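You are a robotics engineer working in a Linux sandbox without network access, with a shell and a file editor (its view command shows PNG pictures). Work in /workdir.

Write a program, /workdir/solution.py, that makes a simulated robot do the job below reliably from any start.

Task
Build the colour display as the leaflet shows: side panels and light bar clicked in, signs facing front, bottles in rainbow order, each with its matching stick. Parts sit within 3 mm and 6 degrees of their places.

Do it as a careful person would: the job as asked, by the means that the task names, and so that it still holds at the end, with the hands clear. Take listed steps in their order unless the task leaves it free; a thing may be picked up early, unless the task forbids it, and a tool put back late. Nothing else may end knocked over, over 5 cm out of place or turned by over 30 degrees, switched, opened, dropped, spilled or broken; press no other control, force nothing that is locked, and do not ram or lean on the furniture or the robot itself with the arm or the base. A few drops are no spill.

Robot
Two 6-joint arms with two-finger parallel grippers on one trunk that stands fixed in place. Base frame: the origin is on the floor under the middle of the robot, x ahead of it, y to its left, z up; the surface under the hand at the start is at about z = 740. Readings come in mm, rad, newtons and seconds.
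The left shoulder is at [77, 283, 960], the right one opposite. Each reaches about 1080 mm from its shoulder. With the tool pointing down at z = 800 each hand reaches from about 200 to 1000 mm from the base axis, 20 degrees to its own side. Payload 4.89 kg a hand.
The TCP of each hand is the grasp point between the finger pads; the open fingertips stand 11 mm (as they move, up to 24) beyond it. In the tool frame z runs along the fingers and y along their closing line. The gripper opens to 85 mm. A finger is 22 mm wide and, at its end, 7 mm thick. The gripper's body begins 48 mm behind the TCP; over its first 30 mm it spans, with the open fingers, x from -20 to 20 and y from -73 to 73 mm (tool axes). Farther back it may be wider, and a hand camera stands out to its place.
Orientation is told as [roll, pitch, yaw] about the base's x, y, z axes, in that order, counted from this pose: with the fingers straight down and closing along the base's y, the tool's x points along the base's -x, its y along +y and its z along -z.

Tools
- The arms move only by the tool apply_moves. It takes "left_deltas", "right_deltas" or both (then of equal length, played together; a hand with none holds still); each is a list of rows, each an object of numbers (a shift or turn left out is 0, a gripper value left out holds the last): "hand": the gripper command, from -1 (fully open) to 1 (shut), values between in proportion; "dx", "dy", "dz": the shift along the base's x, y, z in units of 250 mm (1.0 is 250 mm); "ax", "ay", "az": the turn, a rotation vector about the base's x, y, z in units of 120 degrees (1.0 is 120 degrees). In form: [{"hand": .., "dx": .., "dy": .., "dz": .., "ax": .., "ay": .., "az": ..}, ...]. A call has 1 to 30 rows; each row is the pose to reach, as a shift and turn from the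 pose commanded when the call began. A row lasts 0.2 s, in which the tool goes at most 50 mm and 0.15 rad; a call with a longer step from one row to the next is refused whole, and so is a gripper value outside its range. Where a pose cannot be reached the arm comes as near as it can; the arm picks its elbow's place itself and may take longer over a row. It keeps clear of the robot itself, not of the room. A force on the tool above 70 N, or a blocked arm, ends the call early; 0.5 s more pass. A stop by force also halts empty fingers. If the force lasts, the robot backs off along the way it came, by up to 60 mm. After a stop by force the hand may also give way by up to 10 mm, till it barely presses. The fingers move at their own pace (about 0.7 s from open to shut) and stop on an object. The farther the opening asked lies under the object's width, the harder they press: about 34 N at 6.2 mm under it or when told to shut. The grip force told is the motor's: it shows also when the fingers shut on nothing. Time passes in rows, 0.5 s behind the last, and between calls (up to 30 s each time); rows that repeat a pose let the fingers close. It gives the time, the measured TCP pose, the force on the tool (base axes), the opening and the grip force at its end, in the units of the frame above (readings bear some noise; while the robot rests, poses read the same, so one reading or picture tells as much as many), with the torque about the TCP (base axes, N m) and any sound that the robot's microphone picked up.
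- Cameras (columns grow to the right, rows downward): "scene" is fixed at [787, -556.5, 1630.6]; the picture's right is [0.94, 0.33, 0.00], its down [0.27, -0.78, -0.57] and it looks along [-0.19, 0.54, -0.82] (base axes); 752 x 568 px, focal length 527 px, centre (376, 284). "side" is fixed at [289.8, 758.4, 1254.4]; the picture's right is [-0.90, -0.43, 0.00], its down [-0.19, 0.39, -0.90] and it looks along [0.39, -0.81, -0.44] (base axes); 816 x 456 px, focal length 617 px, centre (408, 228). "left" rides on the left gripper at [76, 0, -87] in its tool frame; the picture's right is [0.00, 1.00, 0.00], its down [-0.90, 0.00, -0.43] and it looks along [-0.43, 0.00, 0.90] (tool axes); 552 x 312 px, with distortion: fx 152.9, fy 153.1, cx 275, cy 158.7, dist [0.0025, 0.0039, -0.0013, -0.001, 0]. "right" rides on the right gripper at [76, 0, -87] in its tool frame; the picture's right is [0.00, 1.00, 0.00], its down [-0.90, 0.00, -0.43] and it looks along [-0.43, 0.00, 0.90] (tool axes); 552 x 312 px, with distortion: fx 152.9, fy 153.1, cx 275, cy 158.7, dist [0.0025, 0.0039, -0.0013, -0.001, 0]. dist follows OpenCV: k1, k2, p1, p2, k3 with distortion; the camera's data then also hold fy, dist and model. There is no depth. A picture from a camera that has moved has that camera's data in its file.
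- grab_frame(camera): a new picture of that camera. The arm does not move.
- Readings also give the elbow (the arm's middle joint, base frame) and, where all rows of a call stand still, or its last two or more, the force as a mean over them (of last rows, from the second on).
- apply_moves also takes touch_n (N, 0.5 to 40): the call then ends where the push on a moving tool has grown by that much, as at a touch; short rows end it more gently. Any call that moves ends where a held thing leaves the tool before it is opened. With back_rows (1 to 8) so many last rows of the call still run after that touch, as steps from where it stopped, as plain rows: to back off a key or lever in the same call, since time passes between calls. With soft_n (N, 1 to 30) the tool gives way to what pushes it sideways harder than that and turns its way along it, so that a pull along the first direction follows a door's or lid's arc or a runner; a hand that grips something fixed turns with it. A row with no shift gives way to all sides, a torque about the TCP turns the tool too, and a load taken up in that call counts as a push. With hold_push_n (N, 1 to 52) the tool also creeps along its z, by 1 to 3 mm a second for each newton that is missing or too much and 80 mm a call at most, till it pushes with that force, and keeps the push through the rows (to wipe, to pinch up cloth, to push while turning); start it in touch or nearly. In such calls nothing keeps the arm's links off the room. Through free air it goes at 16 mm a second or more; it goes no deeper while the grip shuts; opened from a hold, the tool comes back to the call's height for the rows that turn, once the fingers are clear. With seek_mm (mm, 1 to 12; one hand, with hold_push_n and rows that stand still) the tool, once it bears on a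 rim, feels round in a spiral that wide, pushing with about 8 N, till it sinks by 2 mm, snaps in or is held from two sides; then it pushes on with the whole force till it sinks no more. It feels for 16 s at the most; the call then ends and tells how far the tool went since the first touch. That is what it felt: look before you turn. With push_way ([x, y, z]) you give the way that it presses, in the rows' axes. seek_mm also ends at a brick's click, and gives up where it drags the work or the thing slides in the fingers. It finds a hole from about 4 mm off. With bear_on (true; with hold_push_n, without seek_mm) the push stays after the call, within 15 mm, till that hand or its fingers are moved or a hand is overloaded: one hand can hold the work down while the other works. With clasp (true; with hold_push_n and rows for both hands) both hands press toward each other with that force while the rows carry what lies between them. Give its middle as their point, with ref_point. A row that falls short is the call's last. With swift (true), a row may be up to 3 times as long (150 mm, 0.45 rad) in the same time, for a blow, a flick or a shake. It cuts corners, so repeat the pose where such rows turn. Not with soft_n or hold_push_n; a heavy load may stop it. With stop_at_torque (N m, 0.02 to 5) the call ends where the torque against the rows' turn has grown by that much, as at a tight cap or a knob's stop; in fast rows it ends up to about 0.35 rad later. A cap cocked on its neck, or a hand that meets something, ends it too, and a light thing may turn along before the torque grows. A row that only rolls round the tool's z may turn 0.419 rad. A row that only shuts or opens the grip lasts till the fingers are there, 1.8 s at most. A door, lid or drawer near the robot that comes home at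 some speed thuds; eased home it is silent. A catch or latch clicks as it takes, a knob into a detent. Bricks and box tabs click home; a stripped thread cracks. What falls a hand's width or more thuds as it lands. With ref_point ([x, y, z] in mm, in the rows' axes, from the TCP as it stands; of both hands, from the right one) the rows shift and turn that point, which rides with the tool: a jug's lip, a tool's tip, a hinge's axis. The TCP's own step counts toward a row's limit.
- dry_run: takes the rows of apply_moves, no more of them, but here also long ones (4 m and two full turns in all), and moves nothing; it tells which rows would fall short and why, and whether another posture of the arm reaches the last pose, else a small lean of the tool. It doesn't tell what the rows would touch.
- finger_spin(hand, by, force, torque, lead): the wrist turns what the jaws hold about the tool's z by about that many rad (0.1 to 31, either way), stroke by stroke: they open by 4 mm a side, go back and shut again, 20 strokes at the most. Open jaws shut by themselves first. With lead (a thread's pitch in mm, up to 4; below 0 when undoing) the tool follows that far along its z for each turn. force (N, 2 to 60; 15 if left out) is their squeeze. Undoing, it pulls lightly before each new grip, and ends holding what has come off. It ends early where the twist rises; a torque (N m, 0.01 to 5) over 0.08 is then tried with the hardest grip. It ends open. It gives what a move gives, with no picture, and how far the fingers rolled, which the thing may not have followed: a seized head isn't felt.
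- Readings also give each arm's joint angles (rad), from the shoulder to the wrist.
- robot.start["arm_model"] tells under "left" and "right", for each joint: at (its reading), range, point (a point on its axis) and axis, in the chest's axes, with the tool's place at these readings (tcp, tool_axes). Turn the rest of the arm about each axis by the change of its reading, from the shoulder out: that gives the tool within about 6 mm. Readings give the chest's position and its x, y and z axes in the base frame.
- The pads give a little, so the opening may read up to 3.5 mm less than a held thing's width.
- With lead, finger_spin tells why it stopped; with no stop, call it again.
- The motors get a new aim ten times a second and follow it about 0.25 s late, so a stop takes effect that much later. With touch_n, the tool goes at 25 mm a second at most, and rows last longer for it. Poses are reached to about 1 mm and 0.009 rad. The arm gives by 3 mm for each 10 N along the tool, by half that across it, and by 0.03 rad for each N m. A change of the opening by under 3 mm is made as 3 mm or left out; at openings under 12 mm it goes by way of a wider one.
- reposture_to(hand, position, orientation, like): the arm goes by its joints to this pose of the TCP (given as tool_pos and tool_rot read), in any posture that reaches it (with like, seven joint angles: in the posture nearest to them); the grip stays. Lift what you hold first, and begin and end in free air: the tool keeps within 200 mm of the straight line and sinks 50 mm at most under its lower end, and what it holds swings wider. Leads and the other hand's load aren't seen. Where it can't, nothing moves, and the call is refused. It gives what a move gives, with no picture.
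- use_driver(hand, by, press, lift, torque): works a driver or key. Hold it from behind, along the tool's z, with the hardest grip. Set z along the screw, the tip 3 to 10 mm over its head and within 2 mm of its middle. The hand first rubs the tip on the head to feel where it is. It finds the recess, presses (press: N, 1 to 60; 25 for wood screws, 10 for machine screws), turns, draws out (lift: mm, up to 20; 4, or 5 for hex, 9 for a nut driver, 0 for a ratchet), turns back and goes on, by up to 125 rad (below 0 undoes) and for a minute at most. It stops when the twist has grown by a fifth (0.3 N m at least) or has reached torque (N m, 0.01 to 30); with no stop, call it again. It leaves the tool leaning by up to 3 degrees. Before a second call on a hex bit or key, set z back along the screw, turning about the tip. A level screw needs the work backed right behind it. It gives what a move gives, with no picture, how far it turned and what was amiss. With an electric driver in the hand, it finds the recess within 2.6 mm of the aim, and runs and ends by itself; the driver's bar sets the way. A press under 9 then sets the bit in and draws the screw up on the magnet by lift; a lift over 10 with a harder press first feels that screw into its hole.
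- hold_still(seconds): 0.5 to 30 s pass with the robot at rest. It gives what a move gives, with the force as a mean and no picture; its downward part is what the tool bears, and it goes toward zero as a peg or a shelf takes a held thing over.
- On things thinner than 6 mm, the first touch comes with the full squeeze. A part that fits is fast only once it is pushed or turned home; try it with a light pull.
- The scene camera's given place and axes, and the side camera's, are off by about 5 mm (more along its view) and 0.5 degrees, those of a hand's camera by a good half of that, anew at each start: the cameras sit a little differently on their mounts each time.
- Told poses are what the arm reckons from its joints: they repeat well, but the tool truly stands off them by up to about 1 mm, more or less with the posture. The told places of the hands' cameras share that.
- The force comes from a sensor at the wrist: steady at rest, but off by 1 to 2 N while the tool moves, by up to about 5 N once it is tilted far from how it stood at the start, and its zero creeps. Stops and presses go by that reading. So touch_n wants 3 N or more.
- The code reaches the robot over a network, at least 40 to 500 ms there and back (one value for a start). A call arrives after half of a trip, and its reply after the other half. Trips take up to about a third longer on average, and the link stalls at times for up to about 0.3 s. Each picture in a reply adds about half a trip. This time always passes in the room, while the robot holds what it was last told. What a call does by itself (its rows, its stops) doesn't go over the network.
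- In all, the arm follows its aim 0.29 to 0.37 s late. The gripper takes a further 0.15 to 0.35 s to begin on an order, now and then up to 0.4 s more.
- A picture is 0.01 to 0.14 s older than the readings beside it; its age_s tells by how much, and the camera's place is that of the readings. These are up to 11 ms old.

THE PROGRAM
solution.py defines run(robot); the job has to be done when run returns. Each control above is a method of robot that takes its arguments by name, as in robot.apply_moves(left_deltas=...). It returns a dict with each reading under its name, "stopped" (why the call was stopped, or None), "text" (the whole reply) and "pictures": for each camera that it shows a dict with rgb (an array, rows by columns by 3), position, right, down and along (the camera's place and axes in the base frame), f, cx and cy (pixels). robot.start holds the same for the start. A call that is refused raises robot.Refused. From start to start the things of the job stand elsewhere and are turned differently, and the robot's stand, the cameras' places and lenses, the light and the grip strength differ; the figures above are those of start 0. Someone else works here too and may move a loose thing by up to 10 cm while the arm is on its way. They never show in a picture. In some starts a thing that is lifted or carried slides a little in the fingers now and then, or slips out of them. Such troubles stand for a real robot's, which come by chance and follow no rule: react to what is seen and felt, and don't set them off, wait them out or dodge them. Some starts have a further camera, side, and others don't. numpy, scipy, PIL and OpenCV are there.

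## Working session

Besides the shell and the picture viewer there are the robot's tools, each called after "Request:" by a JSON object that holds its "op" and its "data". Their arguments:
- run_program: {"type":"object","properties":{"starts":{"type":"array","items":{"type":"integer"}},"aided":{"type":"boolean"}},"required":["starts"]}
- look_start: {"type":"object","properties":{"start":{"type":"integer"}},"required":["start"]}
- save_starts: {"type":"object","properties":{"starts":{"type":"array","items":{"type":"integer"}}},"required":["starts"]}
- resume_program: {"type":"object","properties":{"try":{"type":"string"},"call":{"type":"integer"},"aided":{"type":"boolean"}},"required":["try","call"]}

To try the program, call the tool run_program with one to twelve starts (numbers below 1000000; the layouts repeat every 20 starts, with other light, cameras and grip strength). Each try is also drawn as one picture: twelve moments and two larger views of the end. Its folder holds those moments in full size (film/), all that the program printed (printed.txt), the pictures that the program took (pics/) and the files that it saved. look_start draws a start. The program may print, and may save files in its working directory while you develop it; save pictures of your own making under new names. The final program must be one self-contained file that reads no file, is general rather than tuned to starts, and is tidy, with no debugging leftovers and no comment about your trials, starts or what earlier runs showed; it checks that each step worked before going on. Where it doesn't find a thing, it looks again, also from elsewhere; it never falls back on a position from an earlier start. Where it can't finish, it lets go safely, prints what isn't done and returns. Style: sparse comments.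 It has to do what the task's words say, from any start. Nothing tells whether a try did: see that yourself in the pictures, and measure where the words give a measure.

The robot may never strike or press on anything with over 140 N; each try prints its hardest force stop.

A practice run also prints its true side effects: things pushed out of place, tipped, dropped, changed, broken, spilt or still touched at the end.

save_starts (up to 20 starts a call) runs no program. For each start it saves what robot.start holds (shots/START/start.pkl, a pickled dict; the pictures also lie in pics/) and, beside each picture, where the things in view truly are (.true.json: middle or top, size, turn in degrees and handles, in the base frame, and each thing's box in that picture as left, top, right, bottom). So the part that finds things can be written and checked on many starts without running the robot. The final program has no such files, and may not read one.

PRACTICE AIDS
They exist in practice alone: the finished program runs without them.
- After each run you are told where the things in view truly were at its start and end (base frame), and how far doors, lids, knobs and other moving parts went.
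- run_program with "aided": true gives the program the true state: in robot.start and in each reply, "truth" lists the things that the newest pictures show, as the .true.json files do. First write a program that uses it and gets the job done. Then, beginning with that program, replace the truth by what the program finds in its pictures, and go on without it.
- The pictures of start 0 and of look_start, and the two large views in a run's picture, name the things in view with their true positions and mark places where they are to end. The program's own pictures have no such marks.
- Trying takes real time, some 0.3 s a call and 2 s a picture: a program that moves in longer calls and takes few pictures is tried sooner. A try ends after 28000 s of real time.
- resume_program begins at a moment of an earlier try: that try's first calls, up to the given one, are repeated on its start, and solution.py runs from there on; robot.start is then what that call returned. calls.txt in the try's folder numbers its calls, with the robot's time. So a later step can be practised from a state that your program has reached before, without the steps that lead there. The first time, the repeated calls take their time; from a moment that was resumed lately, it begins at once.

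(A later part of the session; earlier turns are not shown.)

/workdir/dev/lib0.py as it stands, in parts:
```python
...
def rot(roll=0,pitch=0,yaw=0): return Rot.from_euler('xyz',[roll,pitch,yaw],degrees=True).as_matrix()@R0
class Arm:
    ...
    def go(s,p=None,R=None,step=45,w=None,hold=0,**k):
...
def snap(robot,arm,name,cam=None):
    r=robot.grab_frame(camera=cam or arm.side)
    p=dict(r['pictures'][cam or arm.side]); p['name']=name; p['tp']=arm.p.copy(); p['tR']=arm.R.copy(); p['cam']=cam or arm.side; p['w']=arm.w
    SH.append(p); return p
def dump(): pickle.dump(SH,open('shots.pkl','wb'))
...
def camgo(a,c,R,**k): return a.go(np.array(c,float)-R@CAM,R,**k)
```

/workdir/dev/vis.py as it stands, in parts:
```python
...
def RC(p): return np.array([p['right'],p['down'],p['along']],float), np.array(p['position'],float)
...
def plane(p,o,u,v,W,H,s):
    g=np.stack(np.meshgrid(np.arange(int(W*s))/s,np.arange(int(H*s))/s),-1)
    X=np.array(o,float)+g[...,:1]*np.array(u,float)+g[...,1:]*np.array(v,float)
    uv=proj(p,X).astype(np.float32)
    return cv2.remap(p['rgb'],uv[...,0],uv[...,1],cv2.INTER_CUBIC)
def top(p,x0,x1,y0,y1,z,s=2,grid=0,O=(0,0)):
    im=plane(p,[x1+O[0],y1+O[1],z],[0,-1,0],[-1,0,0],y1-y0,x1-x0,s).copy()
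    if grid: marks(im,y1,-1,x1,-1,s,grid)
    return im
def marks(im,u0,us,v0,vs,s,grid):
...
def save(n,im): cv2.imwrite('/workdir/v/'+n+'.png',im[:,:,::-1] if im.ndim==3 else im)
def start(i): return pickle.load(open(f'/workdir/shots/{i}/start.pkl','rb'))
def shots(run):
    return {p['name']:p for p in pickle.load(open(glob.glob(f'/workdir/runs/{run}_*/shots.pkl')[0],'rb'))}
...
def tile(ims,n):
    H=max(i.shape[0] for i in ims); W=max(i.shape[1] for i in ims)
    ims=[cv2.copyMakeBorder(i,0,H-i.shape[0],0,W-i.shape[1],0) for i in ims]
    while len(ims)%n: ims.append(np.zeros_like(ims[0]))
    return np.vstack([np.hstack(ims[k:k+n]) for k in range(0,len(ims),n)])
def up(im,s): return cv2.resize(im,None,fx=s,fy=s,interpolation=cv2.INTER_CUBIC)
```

View /workdir/v/a.png

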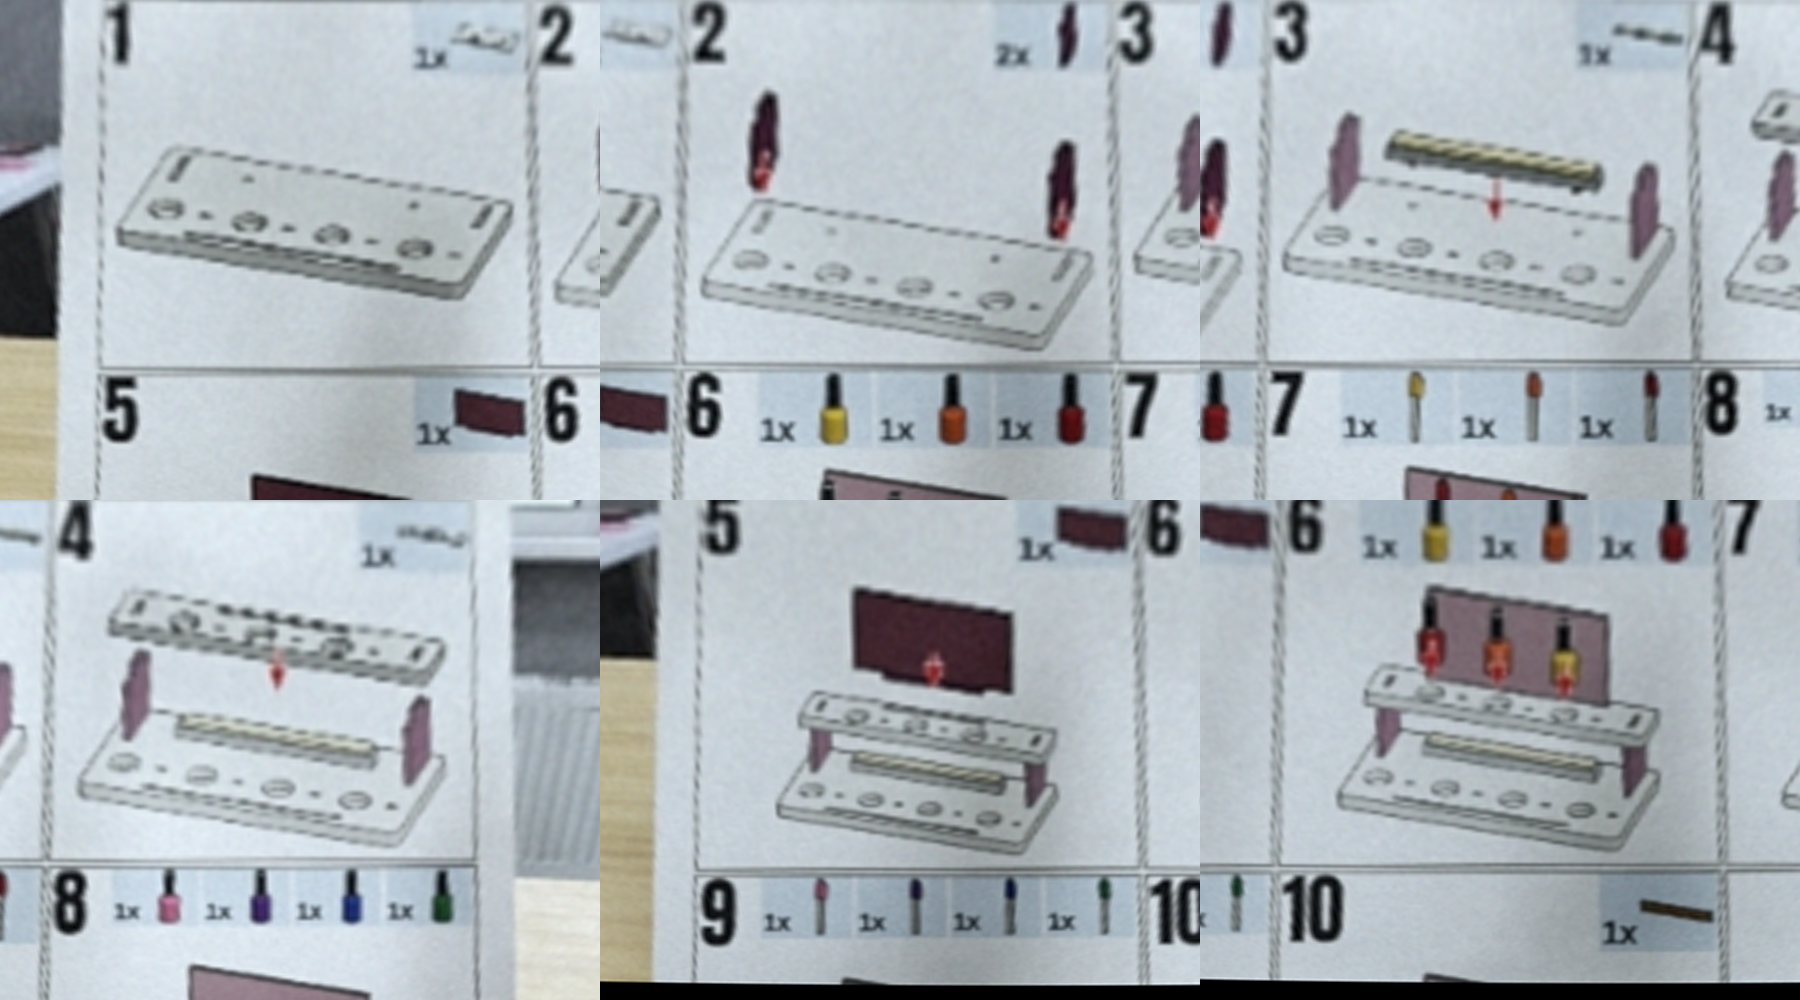

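View /workdir/v/b.png

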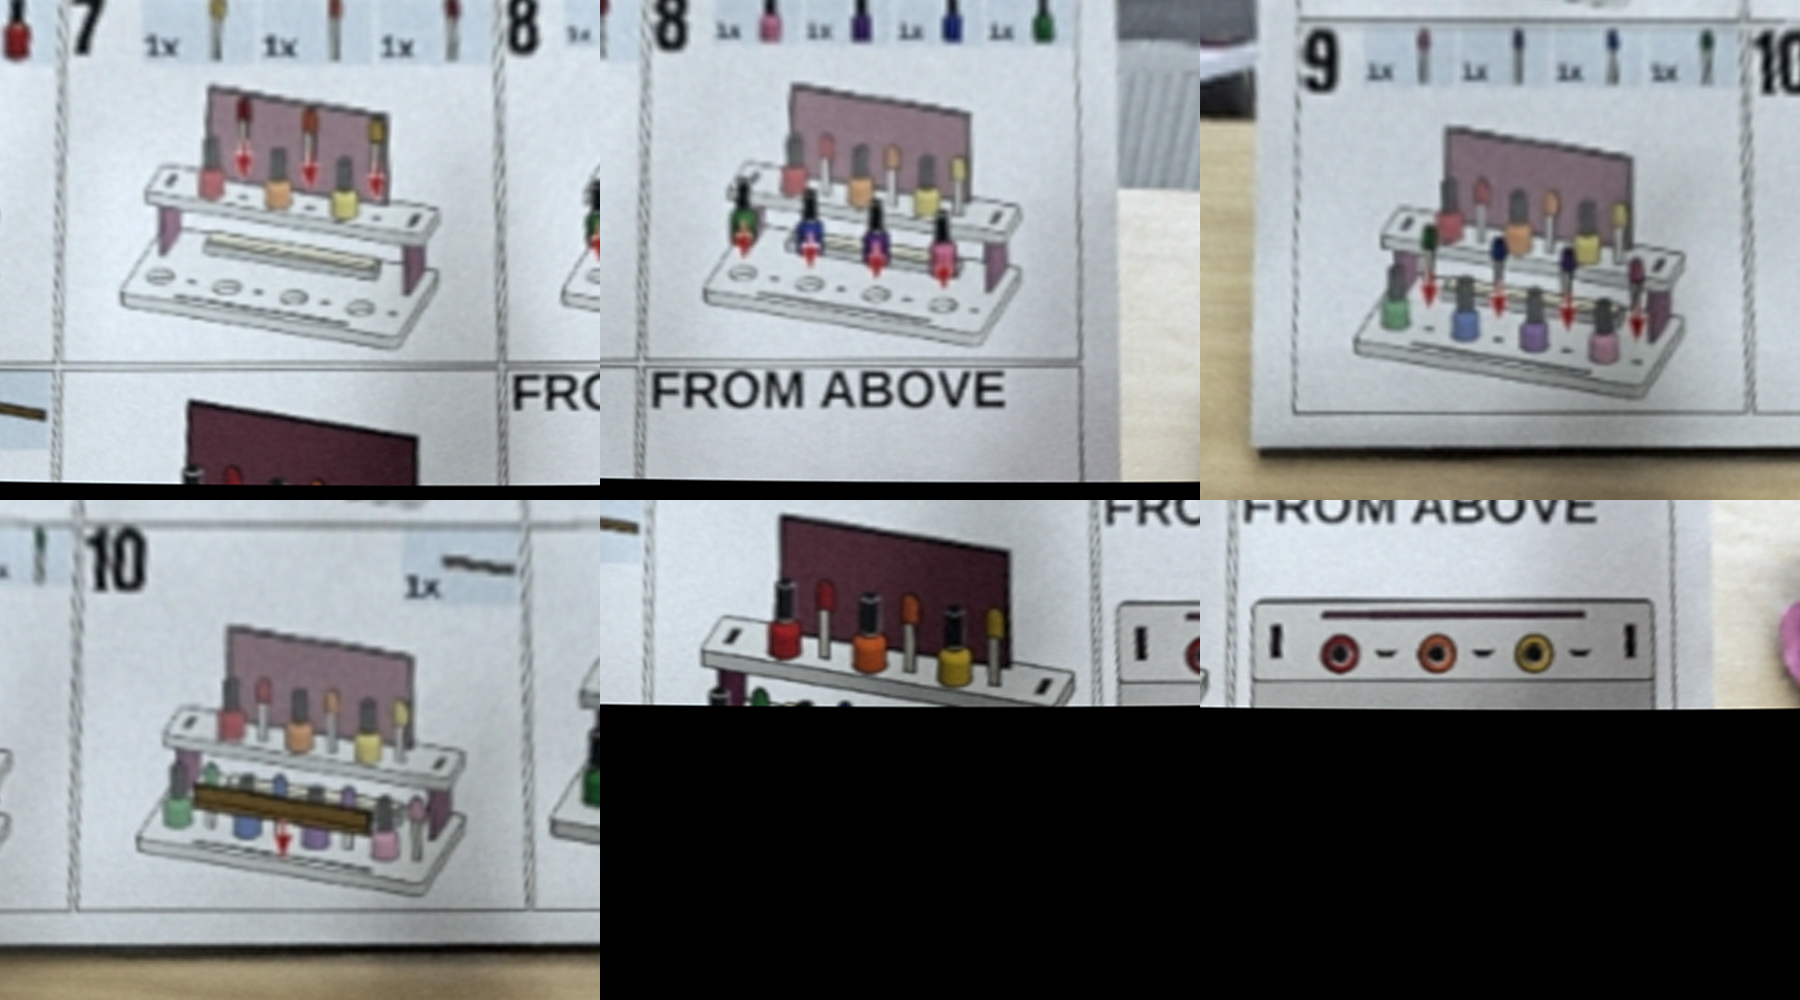

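```bash
cd /workdir; cat > dev/e1.py <<'EOF'
def run(robot):
    L=Arm(robot,'left'); Rr=Arm(robot,'right')
    B=np.array([542,-100,0.])
    def v(a,name,p,yaw,pitch=0,roll=0,w=None):
        r=a.go(B+p,rot(roll,pitch,yaw),hold=3,w=w)
        if r['stopped'] or abs(a.p-a.cp).max()>1.5: print(name,r['stopped'],a.p-a.cp)
        snap(robot,a,a.side[0]+name)
    L.go([450,480,1050],rot())
    for a in (Rr,L):
        a.go(B+[0,0,1000],rot())
        v(a,'b0',[0,0,1000],0)
        v(a,'b1',[30,0,860],0)
        v(a,'b2',[0,40,860],90)
        v(a,'b3',[0,120,810],90)
        v(a,'b4',[0,-40,810],90)
        v(a,'b5',[20,70,810],0)
        v(a,'b6',[20,-70,810],0)
        v(a,'b7',[0,-120,810],-90)
        v(a,'b8',[0,40,810],-90)
        v(a,'b9',[0,-40,860],-90)
        v(a,'b10',[0,0,830],0,25)
        v(a,'b11',[0,0,830],0,-25)
        if a is Rr:
            v(a,'s1',[130,70,800],0,-10)
            v(a,'s2',[130,-70,800],0,-10)
            v(a,'s3',[110,-40,850],90)
            v(a,'s4',[110,100,850],90)
            a.go(B+[0,-200,930],rot())
            v(a,'k0',[0,-270,900],0)
            v(a,'k1',[-62,-264,850],0)
            v(a,'k2',[-95,-264,800],0,-30)
            v(a,'k3',[-40,-264,880],0,-30)
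            v(a,'l1',[80,-278,830],0)
            v(a,'l2',[110,-278,830],0,-15)
            v(a,'l3',[140,-278,910],0)
            v(a,'l4',[80,-278,910],90)
            v(a,'l5',[50,-350,850],90)
            v(a,'k4',[-62,-333,850],90)
            v(a,'k5',[-62,-195,850],-90)
            v(a,'l6',[50,-200,850],-90)
            v(a,'l7',[50,-220,800],-90)
            a.go(B+[50,-220,950])
            a.go([450,-520,1050],rot())
        else:
            a.go(B+[0,200,930],rot())
            v(a,'t0',[0,265,900],0)
            v(a,'t1',[-50,265,850],0)
            v(a,'t2',[-90,235,810],0,-30)
            v(a,'t3',[-40,265,880],0,-30)
            v(a,'p1',[100,265,860],0)
            v(a,'p2',[110,265,860],90)
            v(a,'p3',[110,190,830],90,-20)
            v(a,'p4',[110,190,800],90,-30)
            a.go(B+[100,190,900],rot(0,0,90))
            v(a,'p5',[110,280,870],-90)
            v(a,'p6',[110,350,860],-90,-20)
            v(a,'p7',[110,340,800],-90,-30)
            a.go(B+[110,340,950])
    Rr.go([500,-100,950],rot(0,0,90),w=0,hold=5)
    L.go([500,250,1000],rot(0,0,-90))
    camgo(L,[500,120,1000],rot(0,-64.5,-90),hold=3); snap(robot,L,'g1'); print(Rr.p,Rr.w)
    snap(robot,Rr,'g1r')
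    Rr.go(w=30,hold=5); snap(robot,L,'g2'); print(Rr.p,Rr.w);snap(robot,Rr,'g2r')
    Rr.go(w=66,hold=5); snap(robot,L,'g3'); print(Rr.p,Rr.w);snap(robot,Rr,'g3r')
    Rr.go(R=rot(),w=0,hold=5); snap(robot,L,'g4'); print(Rr.p,Rr.w)
    snap(robot,Rr,'g4s','scene')
    dump()
EOF
cat dev/lib0.py dev/e1.py > solution.py
```

```text
(no output)
```

Request:
{"op": "run_program", "data": {"starts": [4], "aided": true}}

```text
start 4: the program ran to its end; ended at 191 s after 127 calls; force stops 0; side effects: none; picture: runs/004_start4/film.png
truly, at the start (base frame, mm): upper display shelf middle [679.0, -100.0, 756.0], turned -90.0 degrees; header sign middle [695.0, -378.0, 809.0], turned -90.0 degrees; red tester bottle middle [557.0, 110.0, 784.0], turned -115.0 degrees; orange tester bottle middle [492.0, 190.0, 784.0], turned -78.0 degrees; yellow tester bottle middle [557.0, 165.0, 784.0], turned -91.0 degrees; red tester stick middle [481.0, -433.0, 788.0], turned -90.0 degrees; orange tester stick middle [530.0, -364.0, 788.0], turned -90.0 degrees; yellow tester stick middle [480.0, -295.0, 788.0], turned -90.0 degrees; green tester bottle middle [492.0, 245.0, 784.0], turned -104.0 degrees; blue tester bottle middle [557.0, 220.0, 784.0], turned -67.0 degrees; purple tester bottle middle [492.0, 85.0, 784.0], turned -80.0 degrees; pink tester bottle middle [492.0, 135.0, 784.0], turned -93.0 degrees; green tester stick middle [480.0, -387.0, 788.0], turned -90.0 degrees; blue tester stick middle [530.0, -318.0, 788.0], turned -90.0 degrees; purple tester stick middle [530.0, -410.0, 788.0], turned -90.0 degrees; pink tester stick middle [480.0, -341.0, 788.0], turned -90.0 degrees
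truly, at the end (base frame, mm): upper display shelf middle [679.0, -100.0, 756.0], turned -90.0 degrees; header sign middle [695.0, -378.0, 809.0], turned -90.0 degrees; red tester bottle middle [557.0, 110.0, 784.0], turned -115.0 degrees; orange tester bottle middle [492.0, 190.0, 784.0], turned -78.0 degrees; yellow tester bottle middle [557.0, 165.0, 784.0], turned -91.0 degrees; red tester stick middle [481.0, -433.0, 788.0], turned -90.0 degrees; orange tester stick middle [530.0, -364.0, 788.0], turned -90.0 degrees; yellow tester stick middle [480.0, -295.0, 788.0], turned -90.0 degrees; green tester bottle middle [492.0, 245.0, 784.0], turned -104.0 degrees; blue tester bottle middle [557.0, 220.0, 784.0], turned -67.0 degrees; purple tester bottle middle [492.0, 85.0, 784.0], turned -80.0 degrees; pink tester bottle middle [492.0, 135.0, 784.0], turned -93.0 degrees; green tester stick middle [480.0, -387.0, 788.0], turned -90.0 degrees; blue tester stick middle [530.0, -318.0, 788.0], turned -90.0 degrees; purple tester stick middle [530.0, -410.0, 788.0], turned -90.0 degrees; pink tester stick middle [480.0, -341.0, 788.0], turned -90.0 degrees
[ 499.8 -100.2  950.6] 0.0
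[ 500.1 -100.   950.4] 29.9
[ 500.1 -100.   950.4] 66.1
[500.2 -99.8 950.7] 0.0
```

```bash
cd /workdir/dev; python3 -c "
from vis import *
S=shots('004')
def T(ns,n=3,s=1): return tile([up(S[k]['rgb'][::-1,::-1],s) for k in ns.split()],n)
save('a',T('rb1 rb3 rb5 rb10 rs1 rs4 rk1 rk2 rk3 rl1 rl2 rl3 rl5 rk4 rl7'))
save('b',T('lt1 lt2 lt3 lp1 lp2 lp3 lp4 lp6 lp7 g1 g3 g4 g1r g2r g3r'))
"
```

```text
(no output)
```

View /workdir/v/a.png

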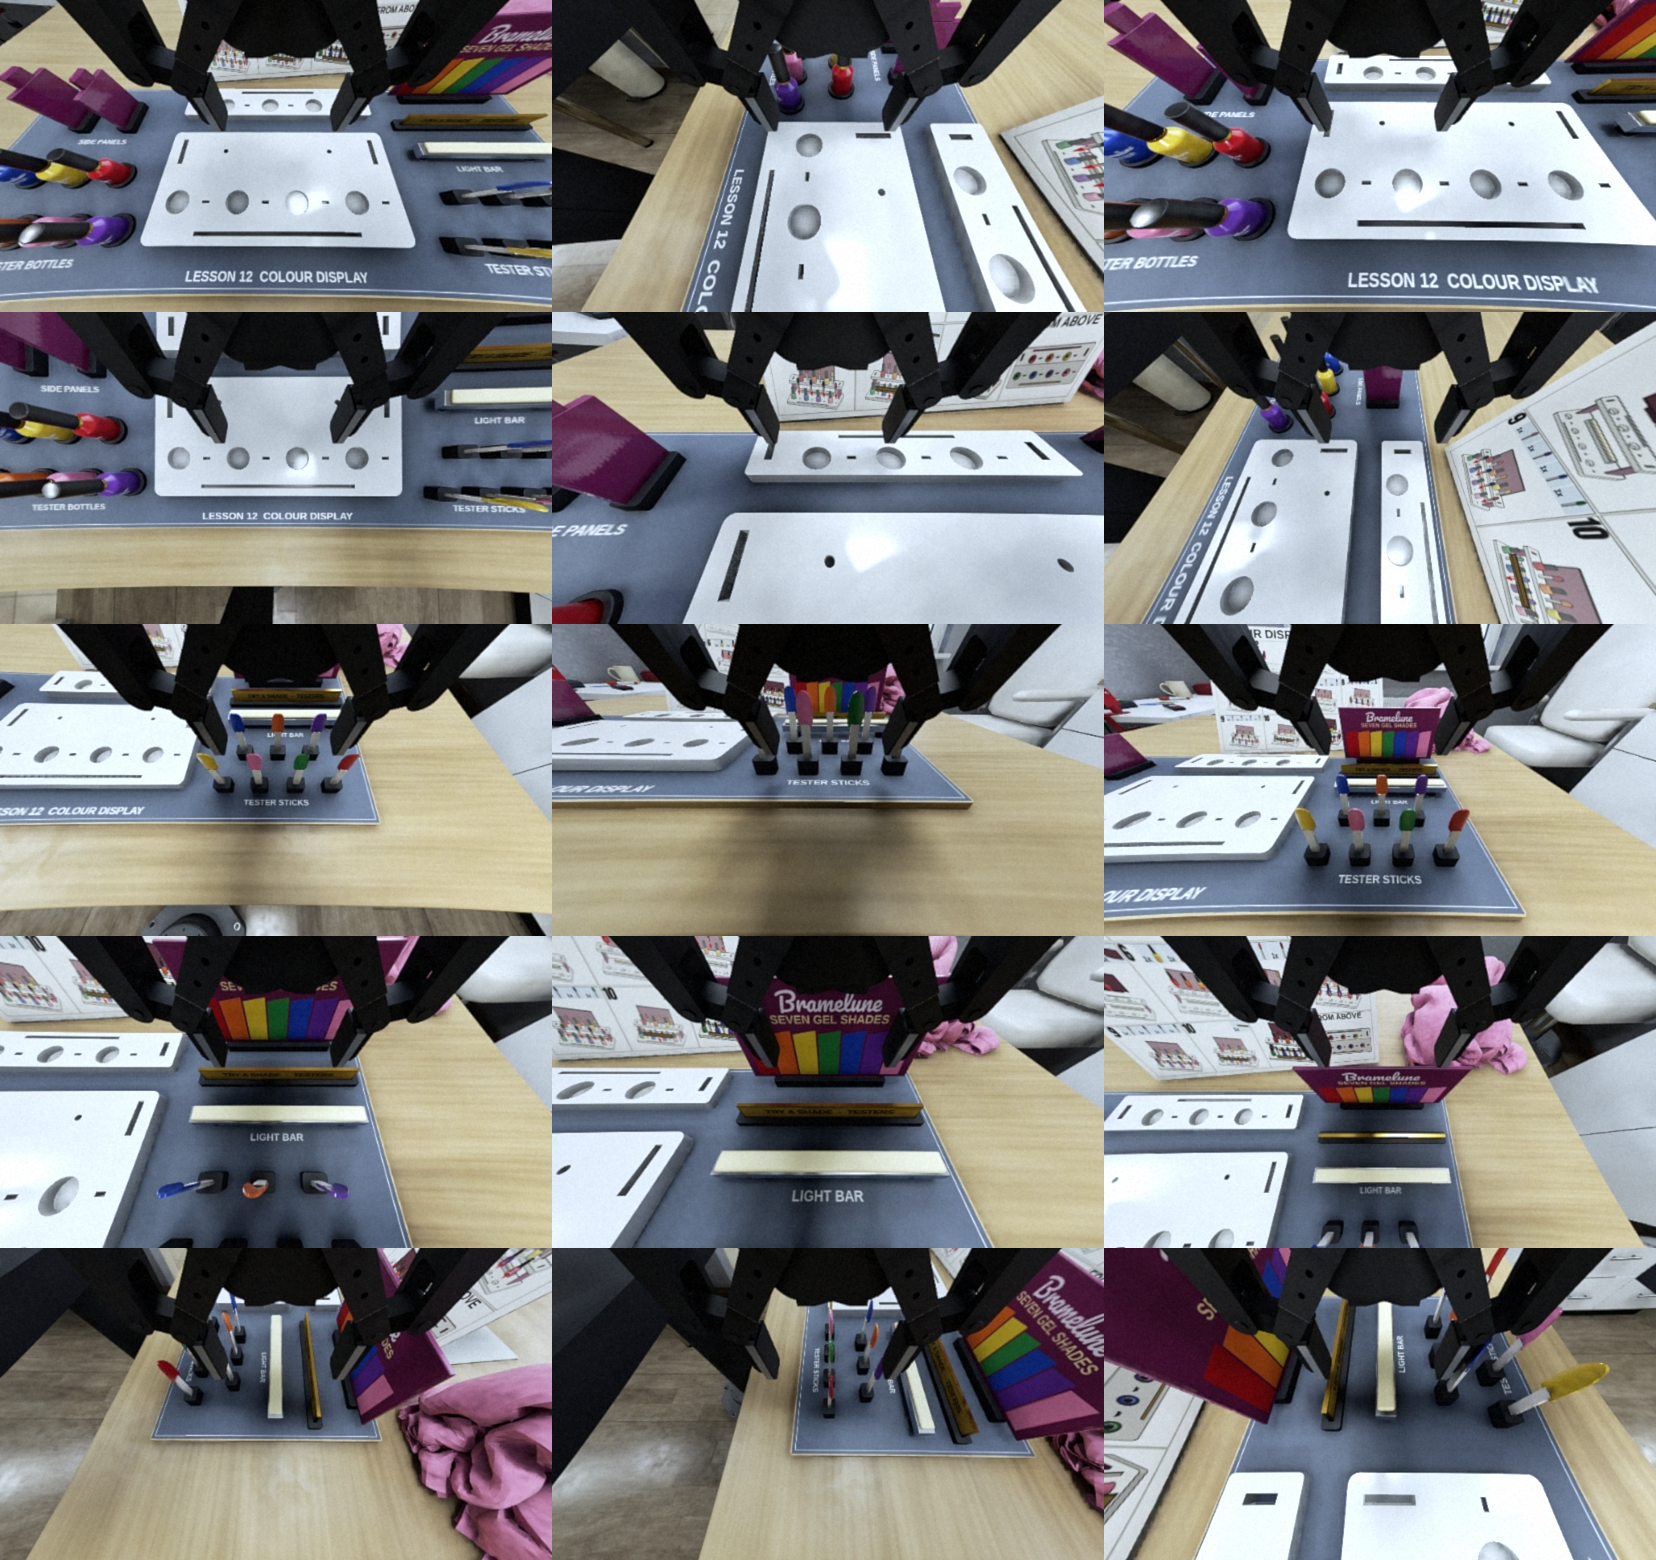

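View /workdir/v/b.png

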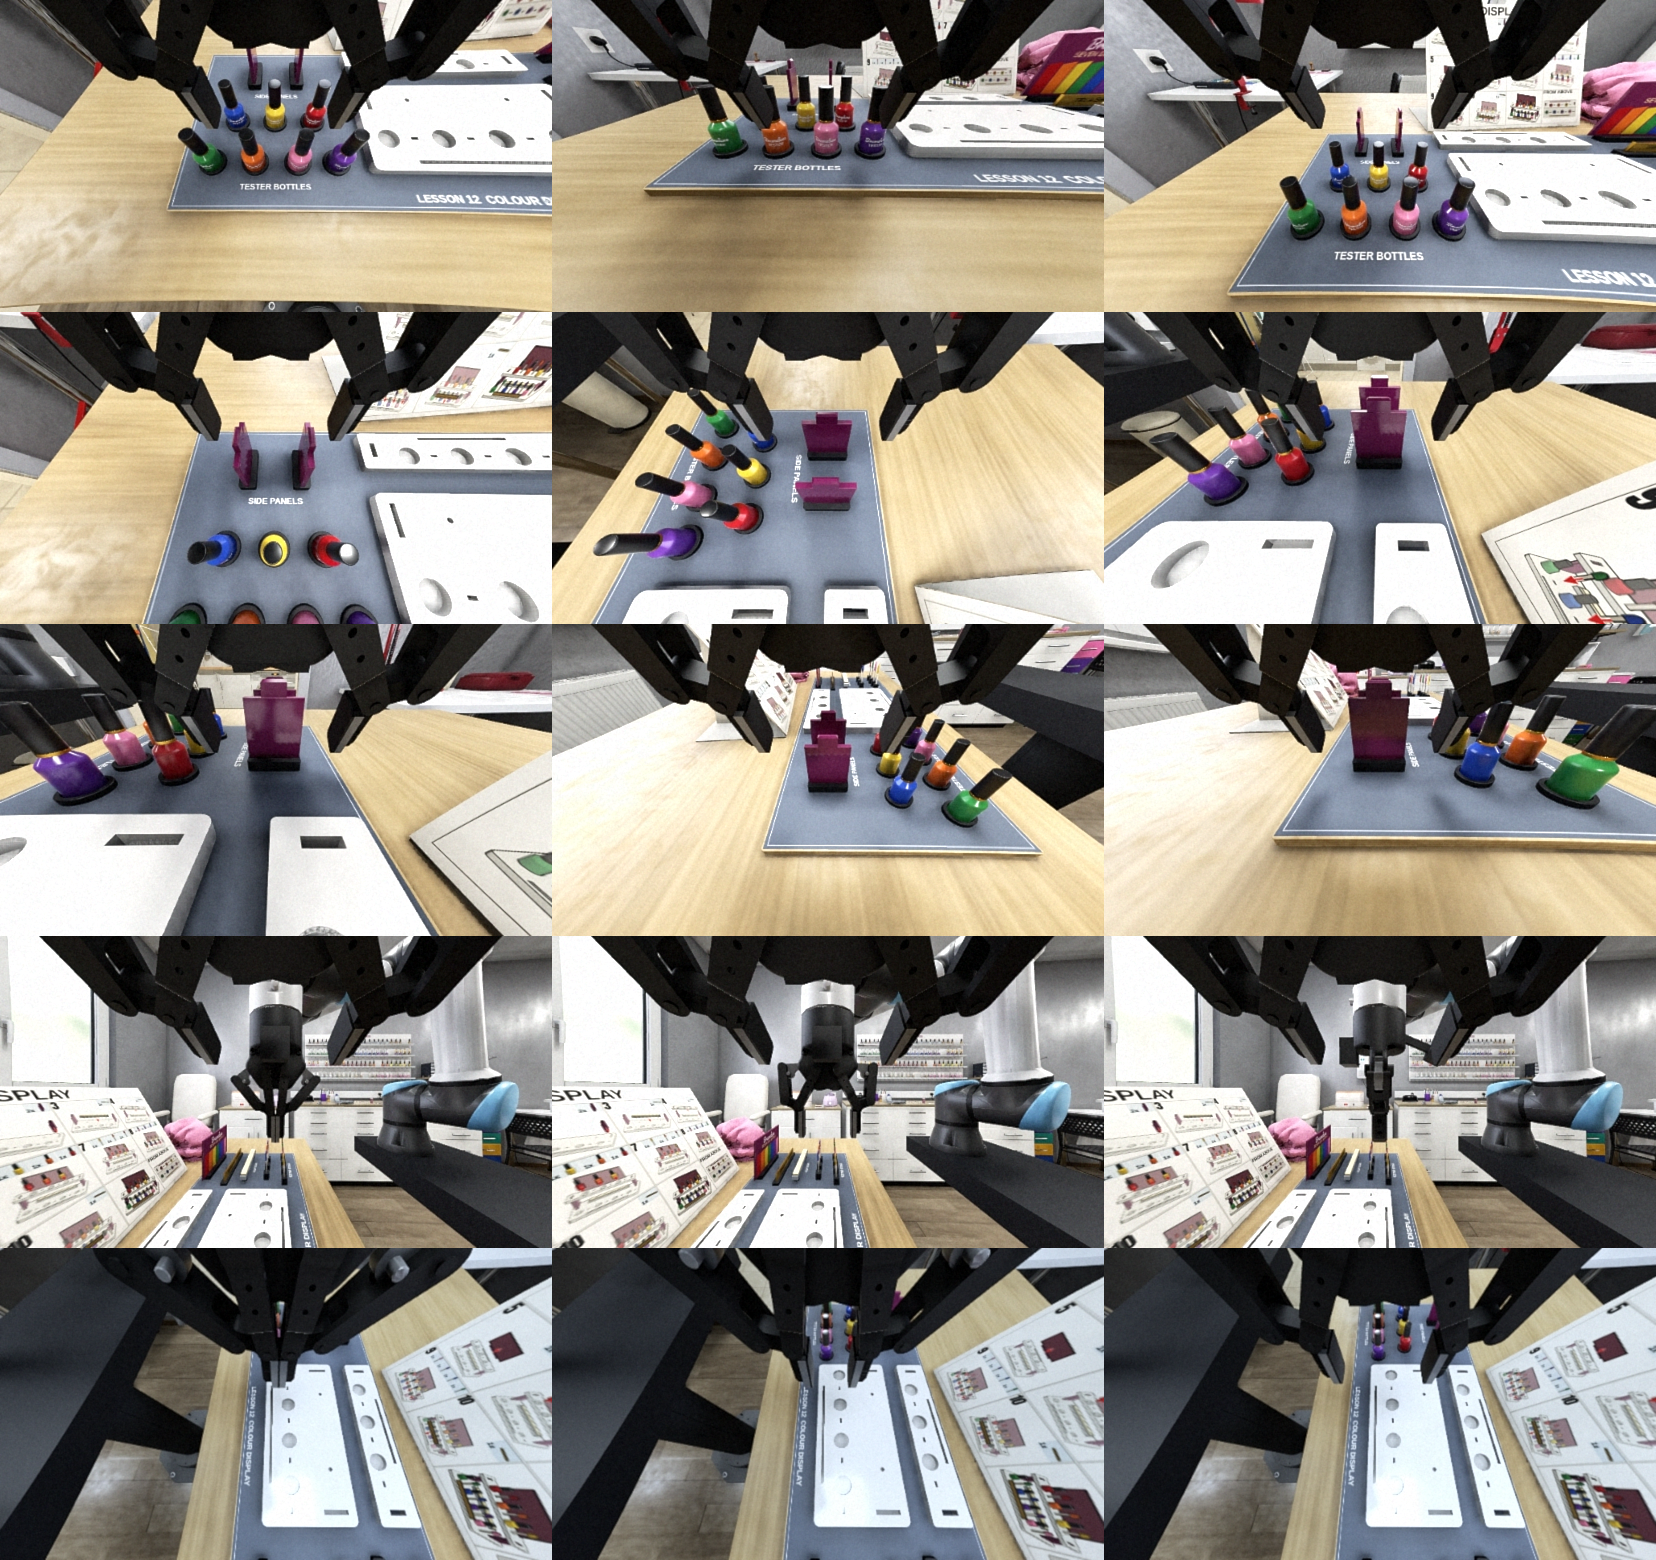

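```bash
cd /workdir/dev; python3 -c "
from vis import *
S=shots('004')
ims=[]
for k in ['g1','g2','g4']:
    im=plane(S[k],[500+110,-100+(10 if k!='g4' else 0),950+200],[-1,0,0],[0,0,-1],220,240,2.6).copy()
    im=(255*(im/255.)**0.6).astype(np.uint8)
    marks(im,110,-1,200,-1,2.6,20); ims.append(im)
save('a',tile(ims,3))
save('b',tile([up((255*(S['g4s']['rgb'][:300,100:500]/255.)**.6).astype(np.uint8),2),up((255*(start(6)['pictures']['scene']['rgb'][:400,200:500]/255.)**.6).astype(np.uint8),2)],2))
"
```

```text
(no output)
```

View /workdir/v/a.png

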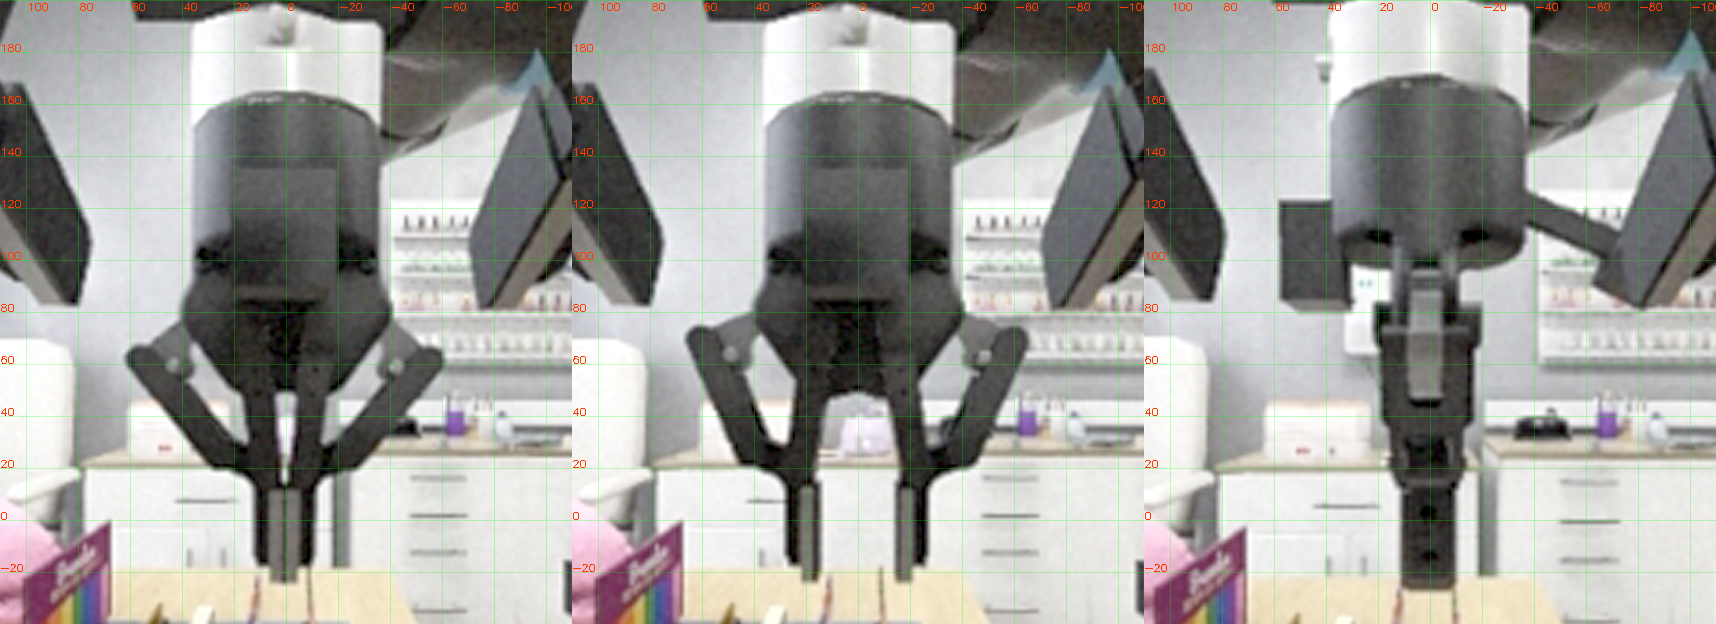

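View /workdir/v/b.png

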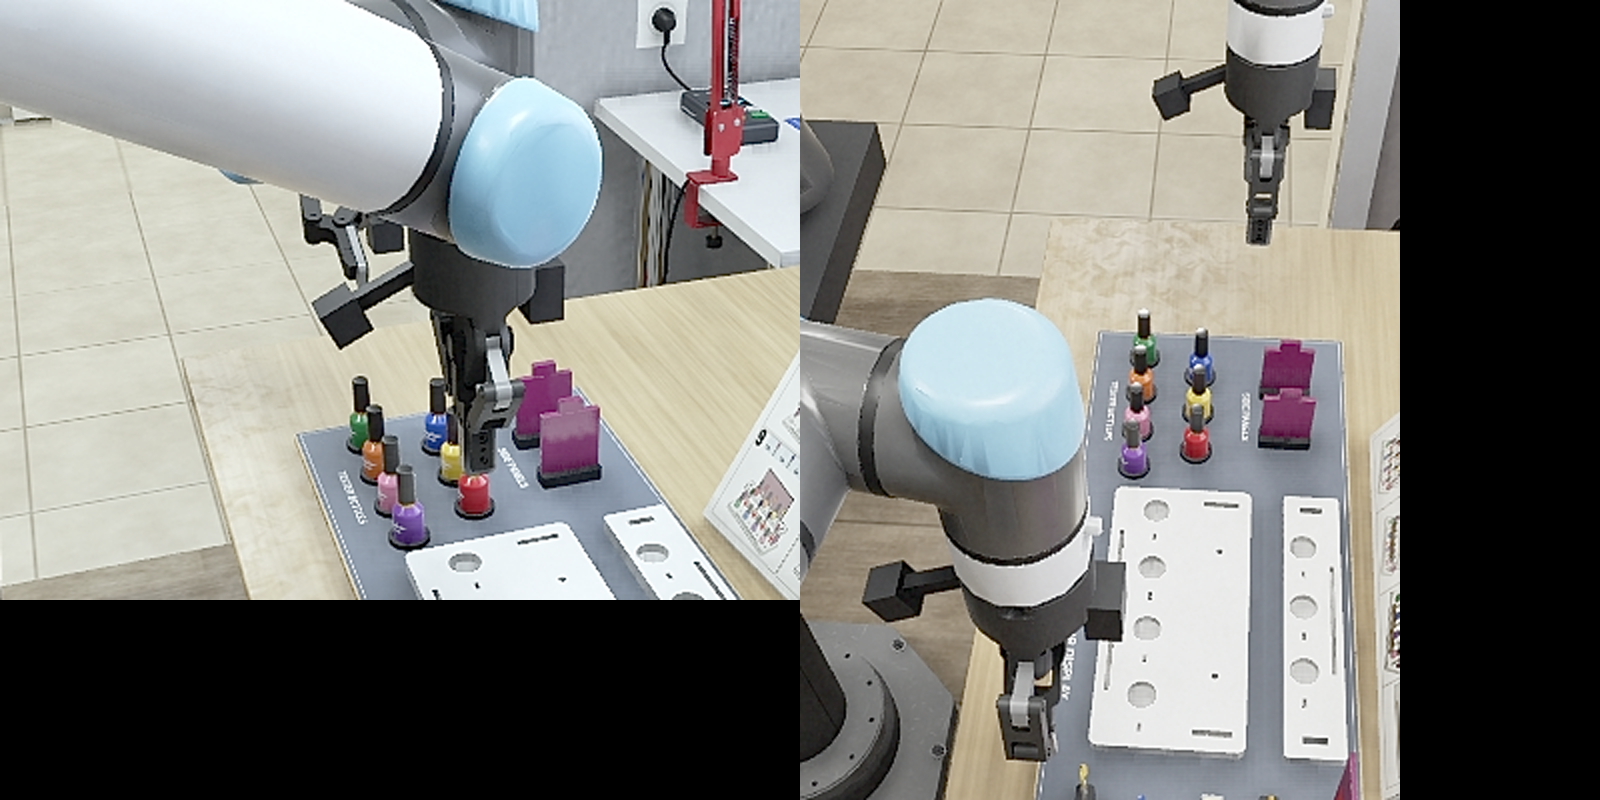

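```bash
cd /workdir/dev; python3 -c "
from vis import *
S=shots('004')
save('a',tile([top(S['lb10'],-85,85,-160,160,765,4.5,10,(542,-100)),top(S['rs4'],95,180,-160,160,763,4.5,10,(542,-100))],1))
for k in ['rb0','rb2','rb7','rb10','rb11','lb0','lb2','lb7','lb10']:
    p=S[k]; R,C=RC(p); print(k,(p['tR'].T@(C-p['tp'])).round(2),(R@p['tR']).round(4).tolist())
"
```

```text
rb0 [ 76.    -0.95 -86.4 ] [[-0.0008, 1.0, -0.0004], [-0.9032, -0.0009, -0.4293], [-0.4293, 0.0, 0.9032]]
rb2 [ 76.17  -1.21 -86.45] [[0.0008, 1.0, -0.0008], [-0.902, 0.0005, -0.4317], [-0.4317, 0.001, 0.902]]
rb7 [ 76.15  -1.16 -86.6 ] [[-0.0002, 1.0, 0.0004], [-0.9033, -0.0, -0.4289], [-0.4289, -0.0004, 0.9033]]
rb10 [ 75.9   -1.06 -86.14] [[-0.0, 1.0, -0.0009], [-0.9031, -0.0004, -0.4295], [-0.4295, 0.0008, 0.9031]]
rb11 [ 75.98  -1.18 -86.48] [[0.0009, 1.0, -0.0017], [-0.9033, 0.0001, -0.4292], [-0.4292, 0.0018, 0.9033]]
lb0 [ 76.9  -2.2 -86.3] [[-0.0002, 1.0, -0.0016], [-0.9031, -0.0008, -0.4294], [-0.4294, 0.0014, 0.9031]]
lb2 [ 76.6   -1.03 -86.3 ] [[-0.0002, 1.0, -0.0017], [-0.9025, -0.0009, -0.4309], [-0.4309, 0.0015, 0.9025]]
lb7 [ 76.52  -1.08 -86.34] [[0.0003, 1.0, 0.0006], [-0.9024, 0.0005, -0.4308], [-0.4308, -0.0004, 0.9024]]
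lb10 [ 76.16  -1.14 -85.95] [[0.0001, 1.0, -0.0007], [-0.9026, -0.0002, -0.4306], [-0.4306, 0.0006, 0.9025]]
```

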